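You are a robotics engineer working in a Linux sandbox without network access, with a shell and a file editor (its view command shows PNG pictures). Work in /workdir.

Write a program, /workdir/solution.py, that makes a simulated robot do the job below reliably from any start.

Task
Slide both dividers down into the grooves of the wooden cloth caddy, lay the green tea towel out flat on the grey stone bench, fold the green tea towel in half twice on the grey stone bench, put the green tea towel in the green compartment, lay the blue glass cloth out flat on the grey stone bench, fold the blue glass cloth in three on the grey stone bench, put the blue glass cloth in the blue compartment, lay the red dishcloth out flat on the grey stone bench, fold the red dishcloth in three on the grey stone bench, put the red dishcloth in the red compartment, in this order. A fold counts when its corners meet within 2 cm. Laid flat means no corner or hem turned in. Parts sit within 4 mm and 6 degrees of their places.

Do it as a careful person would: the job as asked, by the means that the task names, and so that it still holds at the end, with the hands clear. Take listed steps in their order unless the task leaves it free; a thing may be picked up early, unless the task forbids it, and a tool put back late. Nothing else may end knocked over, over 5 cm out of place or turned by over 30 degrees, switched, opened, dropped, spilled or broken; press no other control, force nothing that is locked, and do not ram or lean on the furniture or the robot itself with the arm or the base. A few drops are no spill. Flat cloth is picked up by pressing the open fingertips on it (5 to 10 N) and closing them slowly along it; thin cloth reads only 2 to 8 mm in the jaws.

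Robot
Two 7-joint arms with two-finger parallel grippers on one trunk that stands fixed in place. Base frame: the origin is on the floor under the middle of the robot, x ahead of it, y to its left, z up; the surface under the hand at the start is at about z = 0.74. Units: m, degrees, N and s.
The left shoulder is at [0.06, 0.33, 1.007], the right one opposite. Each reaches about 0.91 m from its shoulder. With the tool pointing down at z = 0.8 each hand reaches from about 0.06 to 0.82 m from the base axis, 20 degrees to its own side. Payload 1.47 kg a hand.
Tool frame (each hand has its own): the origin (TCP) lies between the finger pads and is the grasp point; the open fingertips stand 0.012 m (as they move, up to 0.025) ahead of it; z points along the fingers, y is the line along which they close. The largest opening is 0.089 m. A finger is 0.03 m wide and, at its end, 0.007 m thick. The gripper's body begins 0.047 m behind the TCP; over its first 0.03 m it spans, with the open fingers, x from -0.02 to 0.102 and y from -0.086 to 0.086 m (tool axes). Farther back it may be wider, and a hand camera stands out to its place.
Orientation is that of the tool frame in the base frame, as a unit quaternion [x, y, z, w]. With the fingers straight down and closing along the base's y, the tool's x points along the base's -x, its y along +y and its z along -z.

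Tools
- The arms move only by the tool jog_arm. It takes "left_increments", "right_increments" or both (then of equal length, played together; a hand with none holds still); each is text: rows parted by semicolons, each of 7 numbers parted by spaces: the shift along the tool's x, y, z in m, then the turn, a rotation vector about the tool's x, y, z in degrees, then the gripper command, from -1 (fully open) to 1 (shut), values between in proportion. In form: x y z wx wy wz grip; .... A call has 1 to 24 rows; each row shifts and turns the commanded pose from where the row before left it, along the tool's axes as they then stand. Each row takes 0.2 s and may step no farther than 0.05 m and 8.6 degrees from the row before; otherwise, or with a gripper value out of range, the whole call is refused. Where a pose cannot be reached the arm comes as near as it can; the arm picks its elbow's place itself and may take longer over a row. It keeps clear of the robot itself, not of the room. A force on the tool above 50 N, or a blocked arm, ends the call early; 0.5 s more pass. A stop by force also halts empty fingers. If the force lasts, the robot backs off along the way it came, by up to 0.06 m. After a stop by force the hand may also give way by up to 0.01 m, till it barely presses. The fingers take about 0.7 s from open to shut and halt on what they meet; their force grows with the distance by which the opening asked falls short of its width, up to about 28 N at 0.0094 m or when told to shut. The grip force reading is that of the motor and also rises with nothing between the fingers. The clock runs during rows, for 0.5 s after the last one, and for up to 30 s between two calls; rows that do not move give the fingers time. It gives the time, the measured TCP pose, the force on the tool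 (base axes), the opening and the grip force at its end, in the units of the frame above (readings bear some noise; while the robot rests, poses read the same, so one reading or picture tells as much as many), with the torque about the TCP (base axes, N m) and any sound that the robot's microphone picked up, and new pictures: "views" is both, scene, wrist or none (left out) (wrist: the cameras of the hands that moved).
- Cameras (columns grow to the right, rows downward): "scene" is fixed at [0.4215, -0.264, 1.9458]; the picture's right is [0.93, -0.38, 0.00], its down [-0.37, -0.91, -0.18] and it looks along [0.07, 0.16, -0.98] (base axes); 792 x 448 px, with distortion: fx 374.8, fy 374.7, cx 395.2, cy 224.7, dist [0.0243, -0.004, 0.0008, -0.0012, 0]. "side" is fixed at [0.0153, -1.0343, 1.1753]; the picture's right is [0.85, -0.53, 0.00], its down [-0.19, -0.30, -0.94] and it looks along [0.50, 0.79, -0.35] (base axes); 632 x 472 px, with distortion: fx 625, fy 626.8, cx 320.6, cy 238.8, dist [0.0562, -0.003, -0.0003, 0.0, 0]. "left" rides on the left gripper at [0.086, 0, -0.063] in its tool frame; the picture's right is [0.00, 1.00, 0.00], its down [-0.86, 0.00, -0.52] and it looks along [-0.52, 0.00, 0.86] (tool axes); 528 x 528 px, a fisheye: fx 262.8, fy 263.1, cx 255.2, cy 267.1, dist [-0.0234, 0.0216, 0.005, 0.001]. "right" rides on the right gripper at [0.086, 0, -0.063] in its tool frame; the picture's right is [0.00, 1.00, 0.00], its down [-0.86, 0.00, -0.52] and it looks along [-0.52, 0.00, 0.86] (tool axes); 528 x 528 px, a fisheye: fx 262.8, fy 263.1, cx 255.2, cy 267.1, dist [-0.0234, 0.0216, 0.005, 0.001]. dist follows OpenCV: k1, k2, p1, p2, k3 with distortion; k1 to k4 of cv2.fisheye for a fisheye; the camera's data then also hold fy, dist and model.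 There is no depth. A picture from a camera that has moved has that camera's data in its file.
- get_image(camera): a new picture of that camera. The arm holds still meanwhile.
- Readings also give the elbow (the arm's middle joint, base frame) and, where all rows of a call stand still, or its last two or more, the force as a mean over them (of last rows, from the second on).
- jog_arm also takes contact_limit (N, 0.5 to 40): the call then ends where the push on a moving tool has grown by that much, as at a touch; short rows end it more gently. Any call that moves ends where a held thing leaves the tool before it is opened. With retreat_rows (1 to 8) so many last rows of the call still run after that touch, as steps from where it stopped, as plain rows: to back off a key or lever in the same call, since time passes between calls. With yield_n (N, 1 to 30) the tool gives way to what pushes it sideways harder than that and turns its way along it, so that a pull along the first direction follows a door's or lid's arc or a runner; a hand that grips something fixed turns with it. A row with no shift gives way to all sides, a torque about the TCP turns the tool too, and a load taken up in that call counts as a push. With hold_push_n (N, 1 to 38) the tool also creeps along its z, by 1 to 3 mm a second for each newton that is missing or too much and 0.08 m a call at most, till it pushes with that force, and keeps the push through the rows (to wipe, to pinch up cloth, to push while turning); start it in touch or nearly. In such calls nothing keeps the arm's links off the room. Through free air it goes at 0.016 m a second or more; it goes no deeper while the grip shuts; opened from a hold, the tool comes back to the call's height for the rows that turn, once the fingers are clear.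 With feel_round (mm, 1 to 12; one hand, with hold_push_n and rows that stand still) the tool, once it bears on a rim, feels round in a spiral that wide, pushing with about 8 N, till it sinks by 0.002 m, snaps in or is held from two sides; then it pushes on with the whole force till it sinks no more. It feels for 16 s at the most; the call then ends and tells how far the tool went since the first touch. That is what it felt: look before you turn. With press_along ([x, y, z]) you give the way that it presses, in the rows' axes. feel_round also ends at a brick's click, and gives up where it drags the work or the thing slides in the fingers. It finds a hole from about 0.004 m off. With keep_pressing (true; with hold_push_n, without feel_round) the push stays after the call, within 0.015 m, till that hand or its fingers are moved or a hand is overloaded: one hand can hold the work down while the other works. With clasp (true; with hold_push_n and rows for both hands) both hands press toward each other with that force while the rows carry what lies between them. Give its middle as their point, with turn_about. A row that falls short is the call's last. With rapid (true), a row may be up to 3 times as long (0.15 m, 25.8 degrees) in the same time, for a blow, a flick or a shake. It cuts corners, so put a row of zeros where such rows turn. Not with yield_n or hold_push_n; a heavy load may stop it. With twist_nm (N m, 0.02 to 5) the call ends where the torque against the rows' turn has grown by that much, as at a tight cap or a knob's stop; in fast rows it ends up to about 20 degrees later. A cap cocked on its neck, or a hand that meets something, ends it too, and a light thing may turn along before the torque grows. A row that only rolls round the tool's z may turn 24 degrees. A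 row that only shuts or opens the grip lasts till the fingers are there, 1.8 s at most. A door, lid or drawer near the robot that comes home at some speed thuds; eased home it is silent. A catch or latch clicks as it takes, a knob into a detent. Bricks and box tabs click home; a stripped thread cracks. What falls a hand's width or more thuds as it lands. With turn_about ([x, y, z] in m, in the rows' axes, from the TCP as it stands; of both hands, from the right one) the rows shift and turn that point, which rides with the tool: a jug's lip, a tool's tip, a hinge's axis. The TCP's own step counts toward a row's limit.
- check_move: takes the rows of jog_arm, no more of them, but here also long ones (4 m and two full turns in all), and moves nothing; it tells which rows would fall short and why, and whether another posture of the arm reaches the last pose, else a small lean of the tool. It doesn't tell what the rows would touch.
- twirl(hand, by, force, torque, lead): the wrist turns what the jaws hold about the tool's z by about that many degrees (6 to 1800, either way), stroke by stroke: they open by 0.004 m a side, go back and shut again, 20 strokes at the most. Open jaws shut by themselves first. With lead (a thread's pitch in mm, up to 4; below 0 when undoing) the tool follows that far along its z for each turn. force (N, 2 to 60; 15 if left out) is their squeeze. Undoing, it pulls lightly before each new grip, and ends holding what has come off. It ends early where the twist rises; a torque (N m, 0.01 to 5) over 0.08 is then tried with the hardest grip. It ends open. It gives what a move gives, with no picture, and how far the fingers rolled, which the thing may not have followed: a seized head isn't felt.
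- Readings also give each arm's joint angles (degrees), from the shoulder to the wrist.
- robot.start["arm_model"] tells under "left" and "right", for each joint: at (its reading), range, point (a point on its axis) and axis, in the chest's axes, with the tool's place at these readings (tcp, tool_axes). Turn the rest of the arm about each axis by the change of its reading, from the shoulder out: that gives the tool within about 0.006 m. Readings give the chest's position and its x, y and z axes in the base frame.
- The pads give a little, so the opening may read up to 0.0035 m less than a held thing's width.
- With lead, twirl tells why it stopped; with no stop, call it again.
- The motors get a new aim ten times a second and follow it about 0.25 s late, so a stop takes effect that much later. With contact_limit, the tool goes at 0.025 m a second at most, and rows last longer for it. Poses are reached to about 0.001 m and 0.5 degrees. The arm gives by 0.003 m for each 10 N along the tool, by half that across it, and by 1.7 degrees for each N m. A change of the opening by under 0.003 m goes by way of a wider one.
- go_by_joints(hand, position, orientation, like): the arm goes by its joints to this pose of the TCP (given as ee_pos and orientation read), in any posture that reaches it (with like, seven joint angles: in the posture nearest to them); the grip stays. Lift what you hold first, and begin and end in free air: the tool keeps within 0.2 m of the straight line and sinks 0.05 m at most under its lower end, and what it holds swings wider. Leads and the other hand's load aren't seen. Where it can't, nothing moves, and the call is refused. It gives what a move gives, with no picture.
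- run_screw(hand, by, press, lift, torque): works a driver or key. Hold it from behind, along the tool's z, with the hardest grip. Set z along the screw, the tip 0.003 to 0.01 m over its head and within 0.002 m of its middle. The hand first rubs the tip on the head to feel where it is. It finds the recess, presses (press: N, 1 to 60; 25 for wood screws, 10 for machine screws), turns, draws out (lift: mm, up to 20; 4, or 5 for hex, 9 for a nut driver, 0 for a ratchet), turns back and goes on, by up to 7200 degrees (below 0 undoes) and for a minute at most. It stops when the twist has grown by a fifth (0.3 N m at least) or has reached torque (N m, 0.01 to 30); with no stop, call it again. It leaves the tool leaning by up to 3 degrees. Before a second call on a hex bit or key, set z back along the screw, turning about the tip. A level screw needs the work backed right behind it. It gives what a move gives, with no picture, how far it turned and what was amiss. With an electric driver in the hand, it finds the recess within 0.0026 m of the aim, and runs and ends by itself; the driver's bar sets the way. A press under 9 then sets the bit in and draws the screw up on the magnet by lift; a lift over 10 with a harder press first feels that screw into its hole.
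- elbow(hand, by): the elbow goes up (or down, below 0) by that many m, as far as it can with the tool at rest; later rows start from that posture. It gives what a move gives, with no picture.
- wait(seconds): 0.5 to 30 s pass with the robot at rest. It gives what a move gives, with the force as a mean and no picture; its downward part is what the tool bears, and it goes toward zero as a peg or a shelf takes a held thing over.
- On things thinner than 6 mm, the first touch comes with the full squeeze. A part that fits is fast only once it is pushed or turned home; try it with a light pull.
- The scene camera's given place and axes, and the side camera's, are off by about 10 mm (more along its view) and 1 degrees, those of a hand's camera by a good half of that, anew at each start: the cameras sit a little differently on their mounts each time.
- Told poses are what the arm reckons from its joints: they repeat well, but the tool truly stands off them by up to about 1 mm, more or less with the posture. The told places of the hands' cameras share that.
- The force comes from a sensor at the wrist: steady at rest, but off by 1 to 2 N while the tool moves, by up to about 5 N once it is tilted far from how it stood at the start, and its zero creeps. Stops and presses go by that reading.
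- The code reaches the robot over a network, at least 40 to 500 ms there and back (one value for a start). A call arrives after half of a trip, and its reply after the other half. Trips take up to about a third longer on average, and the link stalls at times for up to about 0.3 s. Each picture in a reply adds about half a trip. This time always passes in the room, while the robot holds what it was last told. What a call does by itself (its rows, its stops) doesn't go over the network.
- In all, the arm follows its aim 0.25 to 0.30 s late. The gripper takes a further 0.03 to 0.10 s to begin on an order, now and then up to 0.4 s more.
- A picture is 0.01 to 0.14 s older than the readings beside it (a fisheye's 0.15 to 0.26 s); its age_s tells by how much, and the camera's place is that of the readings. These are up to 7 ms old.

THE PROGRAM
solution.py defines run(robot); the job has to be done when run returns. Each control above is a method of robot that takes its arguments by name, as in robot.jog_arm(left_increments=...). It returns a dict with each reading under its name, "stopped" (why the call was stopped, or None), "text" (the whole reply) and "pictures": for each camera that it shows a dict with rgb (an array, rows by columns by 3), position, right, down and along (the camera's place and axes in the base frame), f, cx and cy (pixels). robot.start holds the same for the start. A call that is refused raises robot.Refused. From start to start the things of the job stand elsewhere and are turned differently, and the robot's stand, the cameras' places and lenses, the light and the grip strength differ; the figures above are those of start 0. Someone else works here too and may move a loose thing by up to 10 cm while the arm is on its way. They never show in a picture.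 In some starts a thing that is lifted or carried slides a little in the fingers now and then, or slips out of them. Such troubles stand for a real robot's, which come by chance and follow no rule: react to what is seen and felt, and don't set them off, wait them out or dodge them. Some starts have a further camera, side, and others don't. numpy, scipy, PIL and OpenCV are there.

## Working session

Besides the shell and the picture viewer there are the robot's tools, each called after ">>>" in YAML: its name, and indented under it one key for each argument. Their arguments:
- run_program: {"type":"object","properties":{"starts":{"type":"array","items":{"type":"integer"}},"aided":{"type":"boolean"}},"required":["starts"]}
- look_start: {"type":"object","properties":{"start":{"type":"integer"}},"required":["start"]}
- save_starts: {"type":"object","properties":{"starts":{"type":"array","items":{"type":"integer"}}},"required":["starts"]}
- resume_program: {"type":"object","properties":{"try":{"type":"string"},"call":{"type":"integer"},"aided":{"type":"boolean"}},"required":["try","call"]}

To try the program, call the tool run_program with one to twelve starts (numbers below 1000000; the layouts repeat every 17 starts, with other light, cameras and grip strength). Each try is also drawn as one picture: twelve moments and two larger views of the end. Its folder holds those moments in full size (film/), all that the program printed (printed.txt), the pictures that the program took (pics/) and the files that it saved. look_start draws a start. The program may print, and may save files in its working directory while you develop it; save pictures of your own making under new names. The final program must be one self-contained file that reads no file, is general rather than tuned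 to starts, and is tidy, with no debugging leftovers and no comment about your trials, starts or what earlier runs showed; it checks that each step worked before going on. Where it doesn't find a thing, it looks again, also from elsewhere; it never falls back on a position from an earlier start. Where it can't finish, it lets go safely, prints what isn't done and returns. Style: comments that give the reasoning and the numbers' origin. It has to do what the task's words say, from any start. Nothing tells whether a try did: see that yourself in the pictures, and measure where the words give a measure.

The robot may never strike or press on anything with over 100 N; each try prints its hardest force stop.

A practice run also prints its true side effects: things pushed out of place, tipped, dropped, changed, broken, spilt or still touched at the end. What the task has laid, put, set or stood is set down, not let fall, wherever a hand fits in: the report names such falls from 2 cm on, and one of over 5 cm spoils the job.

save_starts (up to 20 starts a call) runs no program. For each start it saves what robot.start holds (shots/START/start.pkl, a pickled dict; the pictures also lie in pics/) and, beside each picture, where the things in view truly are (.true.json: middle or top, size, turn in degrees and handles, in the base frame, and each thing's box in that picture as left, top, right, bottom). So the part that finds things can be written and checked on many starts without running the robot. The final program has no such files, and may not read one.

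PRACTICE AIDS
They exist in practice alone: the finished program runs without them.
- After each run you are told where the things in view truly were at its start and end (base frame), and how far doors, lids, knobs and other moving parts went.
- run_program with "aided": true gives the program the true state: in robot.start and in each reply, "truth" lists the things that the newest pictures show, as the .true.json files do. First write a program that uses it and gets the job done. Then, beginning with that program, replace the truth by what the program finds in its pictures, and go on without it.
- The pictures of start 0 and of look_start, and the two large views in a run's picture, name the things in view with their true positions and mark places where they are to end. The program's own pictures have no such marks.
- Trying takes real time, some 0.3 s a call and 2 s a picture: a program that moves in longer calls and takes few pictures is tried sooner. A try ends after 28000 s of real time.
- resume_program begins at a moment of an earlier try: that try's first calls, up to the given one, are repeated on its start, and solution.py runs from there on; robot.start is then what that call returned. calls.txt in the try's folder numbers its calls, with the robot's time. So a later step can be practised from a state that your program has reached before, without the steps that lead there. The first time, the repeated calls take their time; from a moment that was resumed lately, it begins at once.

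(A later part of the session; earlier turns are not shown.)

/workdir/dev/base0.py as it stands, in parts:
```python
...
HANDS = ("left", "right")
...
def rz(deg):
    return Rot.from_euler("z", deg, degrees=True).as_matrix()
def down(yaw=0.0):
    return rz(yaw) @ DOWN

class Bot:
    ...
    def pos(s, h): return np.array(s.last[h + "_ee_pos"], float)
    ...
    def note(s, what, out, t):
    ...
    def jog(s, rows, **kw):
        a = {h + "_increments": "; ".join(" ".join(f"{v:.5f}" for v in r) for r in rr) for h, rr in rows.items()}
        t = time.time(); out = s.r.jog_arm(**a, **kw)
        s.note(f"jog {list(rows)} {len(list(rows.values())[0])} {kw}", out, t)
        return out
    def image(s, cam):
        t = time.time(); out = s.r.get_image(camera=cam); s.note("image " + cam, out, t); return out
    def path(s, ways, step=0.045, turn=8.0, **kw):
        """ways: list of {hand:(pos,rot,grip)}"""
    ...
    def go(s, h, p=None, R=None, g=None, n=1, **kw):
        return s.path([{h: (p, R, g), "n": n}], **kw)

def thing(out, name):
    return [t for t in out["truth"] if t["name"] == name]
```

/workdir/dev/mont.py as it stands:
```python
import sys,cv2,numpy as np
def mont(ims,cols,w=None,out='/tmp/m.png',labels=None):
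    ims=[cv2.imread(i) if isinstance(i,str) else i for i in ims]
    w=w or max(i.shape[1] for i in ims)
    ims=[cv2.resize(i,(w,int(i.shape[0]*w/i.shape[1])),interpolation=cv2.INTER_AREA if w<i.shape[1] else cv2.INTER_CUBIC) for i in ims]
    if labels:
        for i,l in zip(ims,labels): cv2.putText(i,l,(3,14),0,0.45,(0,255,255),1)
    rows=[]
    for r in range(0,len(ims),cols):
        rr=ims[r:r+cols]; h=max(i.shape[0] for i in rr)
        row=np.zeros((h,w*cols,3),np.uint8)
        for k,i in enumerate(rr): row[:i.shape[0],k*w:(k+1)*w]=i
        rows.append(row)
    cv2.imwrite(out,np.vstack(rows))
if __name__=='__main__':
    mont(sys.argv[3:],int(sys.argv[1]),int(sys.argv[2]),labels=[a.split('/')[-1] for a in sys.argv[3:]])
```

View /tmp/m.png

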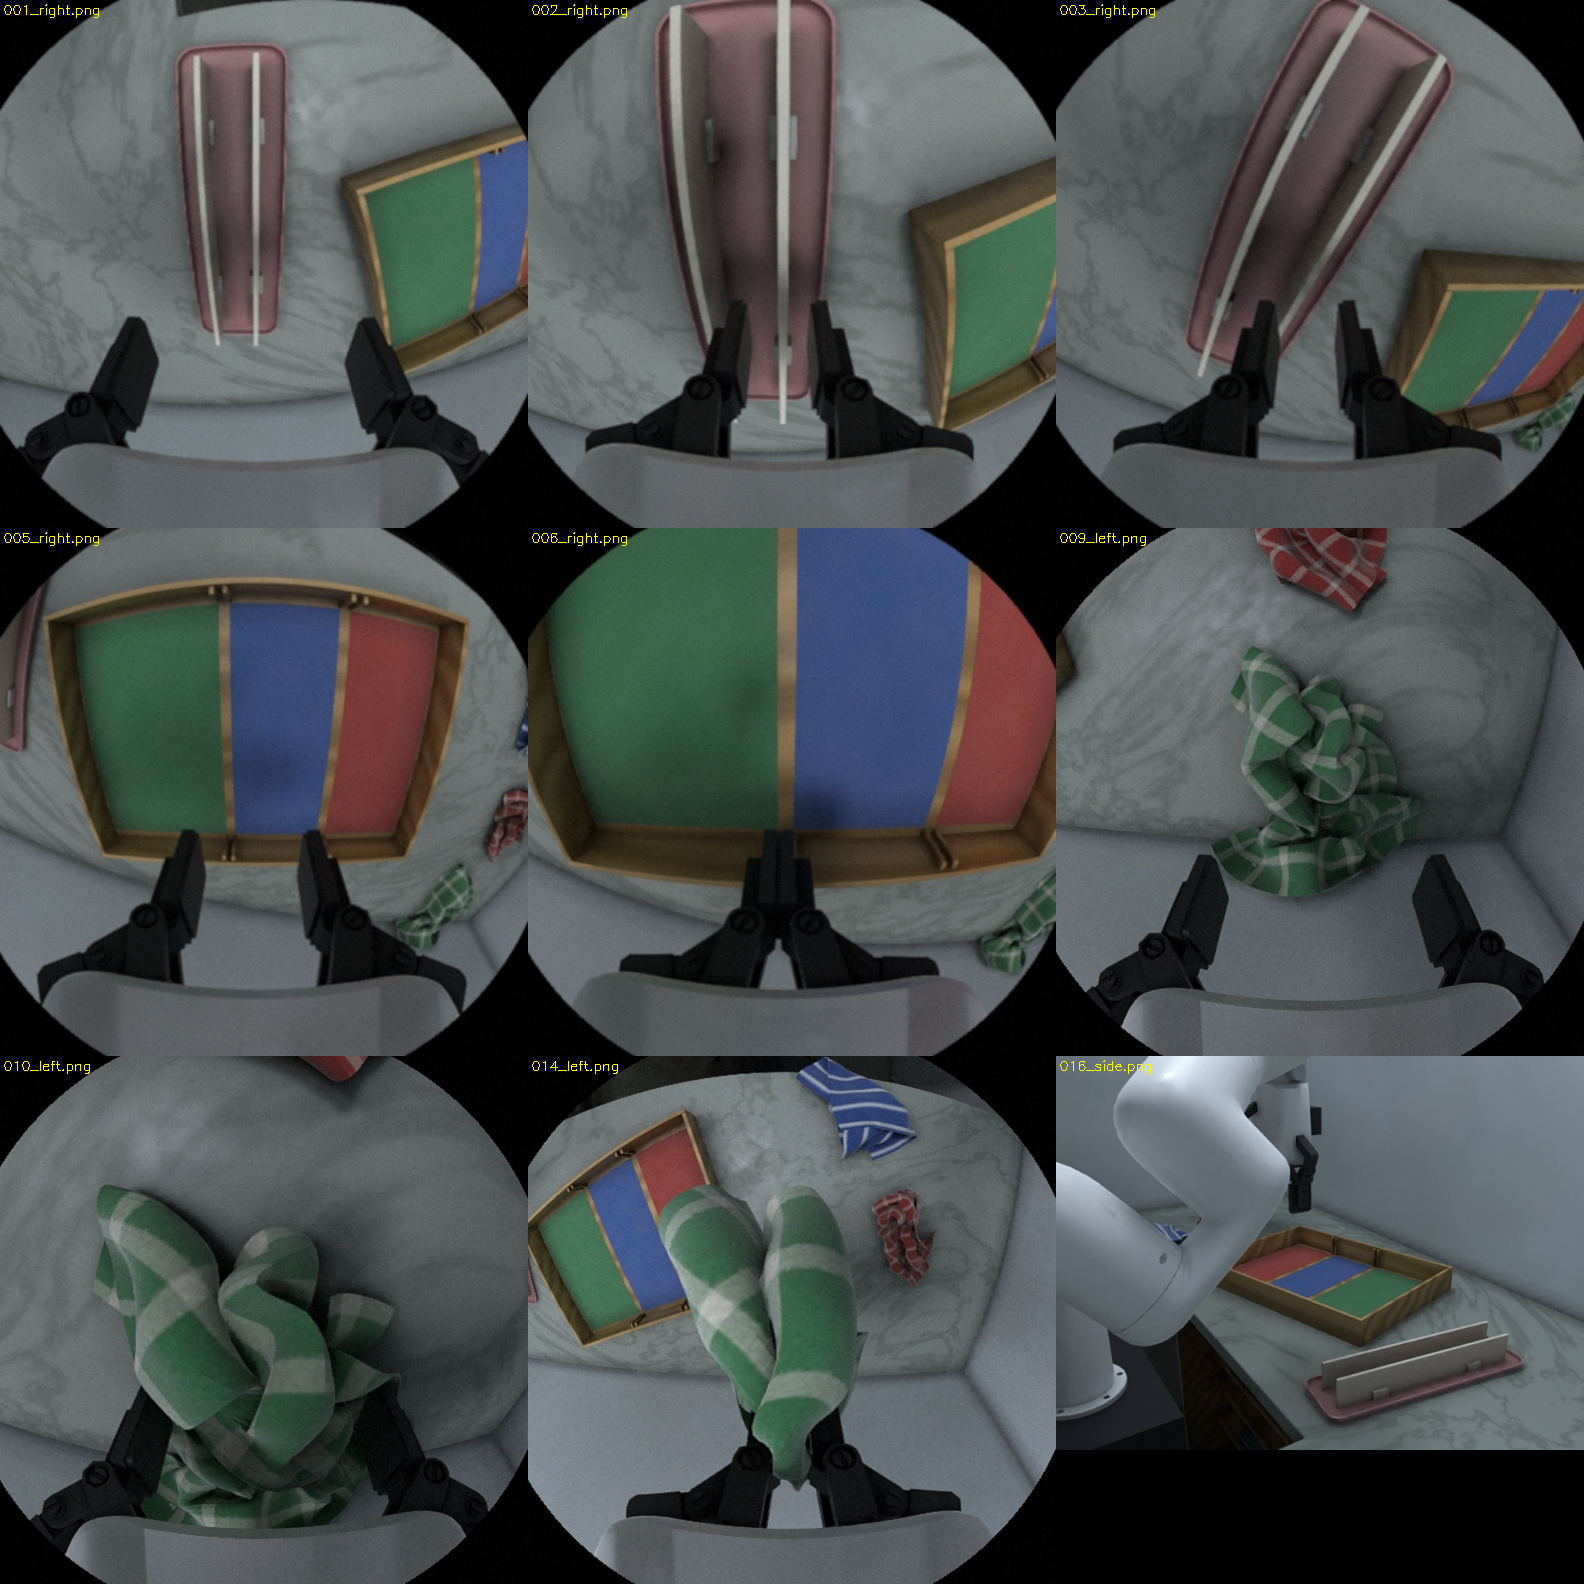

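```bash
cd /workdir/dev && cat > kin0.py <<'EOF'

def turn(axis, rad):
    x, y, z = axis
    K = np.array([[0, -z, y], [z, 0, -x], [-y, x, 0]])
    return np.eye(3) + np.sin(rad) * K + (1 - np.cos(rad)) * K @ K

class Kin:
    def __init__(s, start, h):
        m = start["arm_model"][h]; o = np.array([0, 0, 1.007])
        s.at = np.array(m["at"]); s.range = np.array(m["range"]); s.pt = np.array(m["point"]) + o
        s.ax = np.array(m["axis"]); s.ax /= np.linalg.norm(s.ax, axis=1)[:, None]
        s.tcp = np.array(m["tcp"]) + o; s.R = np.array(m["tool_axes"]).T
    def fk(s, q):
        R = np.eye(3); t = np.zeros(3); P = []; A = []
        for i in range(7):
            P.append(R @ s.pt[i] + t); A.append(R @ s.ax[i])
            Ri = turn(s.ax[i], np.radians(q[i] - s.at[i]))
            t = t + R @ (s.pt[i] - Ri @ s.pt[i]); R = R @ Ri
        return R @ s.tcp + t, R @ s.R, np.array(P), np.array(A)
    def ik(s, p, R, q, upright=1.0, it=60):
        q = np.array(q, float)
        for _ in range(it):
            p1, R1, P, A = s.fk(q)
            e = np.r_[p - p1, 0.3 * Rot.from_matrix(R @ R1.T).as_rotvec()]
            J = np.vstack([np.cross(A, p1 - P).T, 0.3 * A.T])
            Ji = J.T @ np.linalg.inv(J @ J.T + 1e-4 * np.eye(6))
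            pull = np.zeros(7); pull[2] = -np.radians(q[2]) * upright
            dq = Ji @ e + (np.eye(7) - Ji @ J) @ pull
            dq *= min(1, 0.4 / (np.abs(dq).max() + 1e-9))
            q = np.clip(q + np.degrees(dq), s.range[:, 0] + 2, s.range[:, 1] - 2)
            if np.abs(dq).max() < 1e-3: break
        return q, np.linalg.norm(e)
    def seed(s, p, R):
        az = np.degrees(np.arctan2(*(p - s.pt[0])[[1, 0]]))
        best = None
        for j7 in (-120, 0, 120):
            q, e = s.ik(np.array(p, float), R, [az * s.ax[0][2], 0, 0, 100, 0, 80, j7])
            if best is None or e < best[1] - 1e-4: best = (q, e)
        return best
EOF
cat base0.py kin0.py > /tmp/t.py; cat >> /tmp/t.py <<'EOF'
st=pickle.load(open('/workdir/shots/0/start.pkl','rb'))
np.set_printoptions(precision=3,suppress=True,linewidth=150)
K={h:Kin(st,h) for h in HANDS}
print(K['left'].fk([10.4, 14.4, 18.0, 78.3, -4.2, 88.1, -152.0]))
for h in HANDS:
  for p,yaw in [((.5,.15,.76),0),((.5,.15,.76),90),((.5,.15,.76),180),((.5,.15,.76),-90),((.25,.25,.76),180),((.25,.0,.76),180),((.7,.0,.76),180),((.8,.3,.76),180),((.4,.2,1.25),180)]:
    q,e=K[h].seed(np.array(p),down(yaw)); print(h,p,yaw,q,round(e,4),K[h].fk(q)[2][3])
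# max radius vs height for tool down / tilted outward
for tilt in (0,20,45,90):
  out=[]
  for z in (.76,.9,1.0,1.1,1.2,1.3,1.4):
    r=.1;ok=[]
    for r in np.arange(.1,.95,.02):
        R=Rot.from_euler('y',-tilt,degrees=True).as_matrix()@down(180)
        q,e=K['left'].ik(np.array([.06+r,.33,z]),R,[0,0,0,100,0,80,0])
        if e<1e-3: ok.append(r)
    out.append((z,round(min(ok),2),round(max(ok),2)) if ok else (z,))
  print(tilt,[tuple(map(float,o)) for o in out])
EOF
python3 /tmp/t.py; cd /workdir; python3 dev/mont.py 4 400 shots/{1,2,3,6,13,14,15,16}/pics/000_left.png
```

```text
(array([0.55 , 0.099, 1.097]), array([[-1.   ,  0.   , -0.004],
       [ 0.   ,  1.   , -0.002],
       [ 0.004, -0.002, -1.   ]]), array([[0.06 , 0.33 , 1.007],
       [0.06 , 0.33 , 1.007],
       [0.132, 0.317, 1.291],
       [0.176, 0.292, 1.278],
       [0.484, 0.135, 1.344],
       [0.484, 0.135, 1.344],
       [0.55 , 0.099, 1.246]]), array([[ 0.   ,  0.   , -1.   ],
       [ 0.181,  0.984,  0.   ],
       [-0.245,  0.045, -0.969],
       [ 0.466,  0.881, -0.077],
       [-0.882,  0.47 ,  0.035],
       [ 0.47 ,  0.883, -0.004],
       [ 0.004,  0.002,  1.   ]]))
left (0.5, 0.15, 0.76) 0 [  22.159   21.534    0.083  127.422   -0.053   31.042 -157.718] 0.0 [0.205 0.271 1.26 ]
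left (0.5, 0.15, 0.76) 90 [ 22.33   21.529  -0.08  127.432   0.063  31.039 -67.799] 0.0 [0.205 0.271 1.26 ]
left (0.5, 0.15, 0.76) 180 [ 22.331  21.533  -0.076 127.425   0.061  31.041  22.208] 0.0 [0.205 0.271 1.26 ]
left (0.5, 0.15, 0.76) -90 [ 22.322  21.538  -0.071 127.416   0.057  31.044 112.208] 0.0 [0.205 0.271 1.26 ]
left (0.25, 0.25, 0.76) 180 [ 22.847 -23.729   0.    179.      0.015  21.901  22.833] 0.0332 [-0.004  0.357  1.296]
left (0.25, 0.0, 0.76) 180 [ 60.015   8.585   0.055 147.608  -0.01   23.806  60.079] 0.0 [0.108 0.247 1.289]
left (0.7, 0.0, 0.76) 180 [27.296 72.303 -0.049 36.872  0.048 70.824 27.265] 0.0 [0.322 0.195 1.046]
left (0.8, 0.3, 0.76) 180 [ 2.325 86.808 -0.012 10.17   0.009 82.625  2.322] 0.017 [0.355 0.318 0.971]
left (0.4, 0.2, 1.25) 180 [ 20.845 -11.294   0.065  80.857   0.012 110.436  20.917] 0.0 [0.054 0.332 1.305]
right (0.5, 0.15, 0.76) 0 [  47.438   49.714    0.085   78.238   -0.086   52.047 -132.467] 0.0 [ 0.234 -0.14   1.156]
right (0.5, 0.15, 0.76) 90 [ 47.562  49.696  -0.078  78.269   0.072  52.032 137.454] 0.0 [ 0.234 -0.14   1.156]
right (0.5, 0.15, 0.76) 180 [47.545 49.681 -0.065 78.298  0.06  52.02  47.453] 0.0 [ 0.234 -0.14   1.157]
right (0.5, 0.15, 0.76) -90 [ 47.557  49.698  -0.091  78.266   0.086  52.034 -42.567] 0.0 [ 0.234 -0.14   1.156]
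right (0.25, 0.25, 0.76) 180 [71.937 41.874 -0.076 92.333  0.067 45.791 71.82 ] 0.0 [ 0.133 -0.107  1.19 ]
right (0.25, 0.0, 0.76) 180 [ 60.021   8.566   0.055 147.631  -0.028  23.801  60.09 ] 0.0 [ 0.108 -0.247  1.289]
right (0.7, 0.0, 0.76) 180 [27.3   72.207 -0.05  37.025  0.049 70.766 27.256] 0.0 [ 0.322 -0.195  1.047]
right (0.8, 0.3, 0.76) 180 [40.481 83.505 -0.181 17.263  0.171 73.836 40.006] 0.2321 [ 0.286 -0.137  0.988]
right (0.4, 0.2, 1.25) 180 [ 57.325  45.94   -0.012   8.327   0.009 123.889  57.307] 0.0855 [ 0.193 -0.122  1.173]
0 [(0.76, 0.22, 0.72), (0.9, 0.12, 0.7), (1.0, 0.1, 0.68), (1.1, 0.1, 0.62), (1.2, 0.1, 0.54), (1.3, 0.1, 0.42), (1.4, 0.1, 0.18)]
20 [(0.76, 0.3, 0.8), (0.9, 0.28, 0.78), (1.0, 0.1, 0.76), (1.1, 0.1, 0.72), (1.2, 0.1, 0.66), (1.3, 0.1, 0.56), (1.4, 0.1, 0.4)]
45 [(0.76, 0.3, 0.86), (0.9, 0.38, 0.86), (1.0, 0.32, 0.86), (1.1, 0.16, 0.84), (1.2, 0.1, 0.78), (1.3, 0.1, 0.72), (1.4, 0.1, 0.62)]
90 [(0.76, 0.26, 0.8), (0.9, 0.56, 0.86), (1.0, 0.46, 0.88), (1.1, 0.4, 0.88), (1.2, 0.34, 0.88), (1.3, 0.16, 0.84), (1.4, 0.1, 0.8)]
```

View /tmp/m.png

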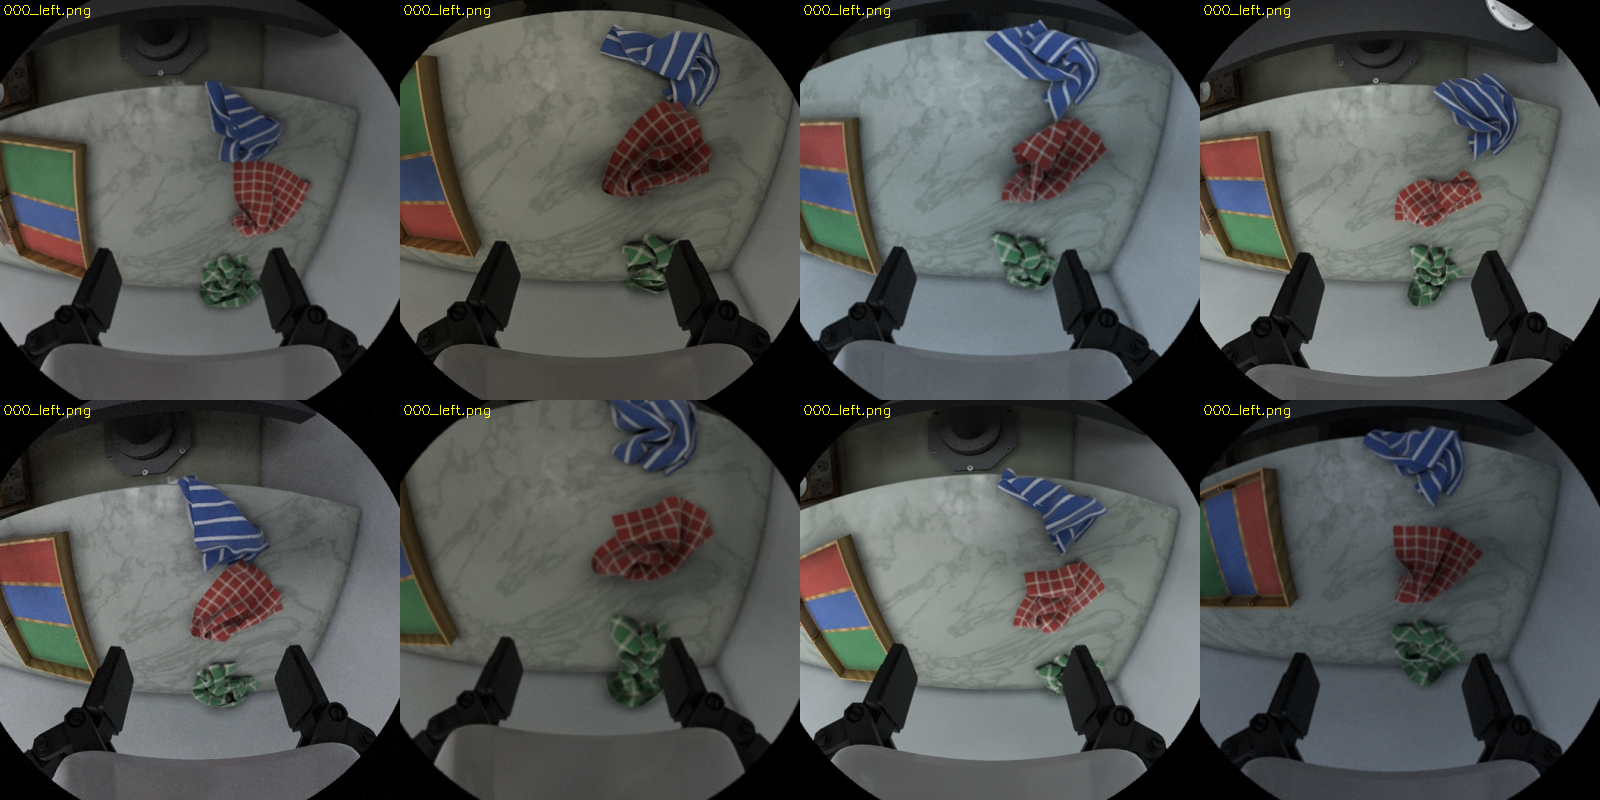

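```bash
cd /workdir/dev && python3 - <<'EOF' > lay.py
import pickle
L=[pickle.load(open(f'/workdir/shots/{s}/start.pkl','rb'))['left_ee_pos'] for s in range(17)]
print("LAY=",L)
print("def layout(st): return int(np.argmin(np.linalg.norm(np.array(LAY)-st['left_ee_pos'],axis=1)))")
EOF
cat > e2.py <<'EOF'
NAMES={"g":"green tea towel","b":"blue glass cloth","r":"red dishcloth"}
def gcmd(gap): return 1-2*gap/0.089
def run(robot):
    b = Bot(robot); K={h:Kin(robot.start,h) for h in HANDS}
    print("wall clock", time.time())
    name = NAMES[{1:"r",15:"r",13:"b",2:"b"}.get(layout(robot.start),"g")]
    def joints(h,p,R):
        q,e=K[h].seed(np.array(p),R); t=time.time()
        o=robot.go_by_joints(hand=h,position=list(map(float,p)),orientation=Rot.from_matrix(R).as_quat().tolist(),like=q.tolist()); b.note(f"joints {q.round()} {e:.3f}",o,t)
    def tr(o):
        t=thing(o,name); print("TRUTH",t); return t[0]
    c=tr(robot.start)
    C=np.array(c["own_corners"]); mid=np.array(c["centre"])
    d=np.linalg.norm(C[:,:2]-mid[:2],axis=1)-1*(C[:,0]>0.74)-1*(C[:,2]<0.739)
    p=C[np.argmax(d)]; u=(mid-p)[:2]; u/=np.linalg.norm(u)
    xy=p[:2]+u*0.02
    yaw=np.degrees(np.arctan2(u[1],u[0]))  # closing across the bisector
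    yaw=(yaw-90)%180+90
    joints("left",[.45,.2,1.0],down(180))
    # right hand looks sideways at the hanging cloth
    Rl=rz(70)@Rot.from_euler('y',-110,degrees=True).as_matrix()@down(180)
    joints("right",[.45,-.15,1.1],Rl)
    b.path([{"left":([*xy,0.86],down(yaw),gcmd(0.06))},{"left":([*xy,0.765],)}],views="wrist")
    o=b.jog({"left":[[0,0,0,0,0,0,gcmd(0.06)]]*3},hold_push_n=6); print(o["text"])
    o=b.jog({"left":[[0,0,0,0,0,0,g] for g in np.linspace(gcmd(0.06),1,5)[1:]]},hold_push_n=6,views="wrist"); b.grip["left"]=1; print(o["text"]); tr(o)
    o=b.path([{"left":([*xy,0.95],)},{"left":([.45,.15,1.26 if name[0]=="g" else 1.18],down(180))}],views="wrist"); tr(o)
    tr(b.image("right"))
    b.go("left",R=down(120)); tr(b.image("right"))
    b.go("left",R=down(60)); tr(b.image("right"))
    c=tr(b.image("left"))
    L=b.pos("left")[2]-min(p[2] for p in c["own_corners"])
    x0=0.34
    o=b.path([{"left":([x0,.06,0.74+L-.02],down(180))},{"left":([min(.72,x0+L-.03),.06,0.775],)}],views="wrist"); tr(o)
    b.go("left",g=-0.2)
    o=b.path([{"left":(b.pos("left")+[0,0,.08],)},{"left":([.42,.06,1.0],down(180),-1)}],views="wrist"); tr(o)
    print("wall clock", time.time())
EOF
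cat base0.py kin0.py lay.py e2.py > ../solution.py
```

```text
(no output)
```

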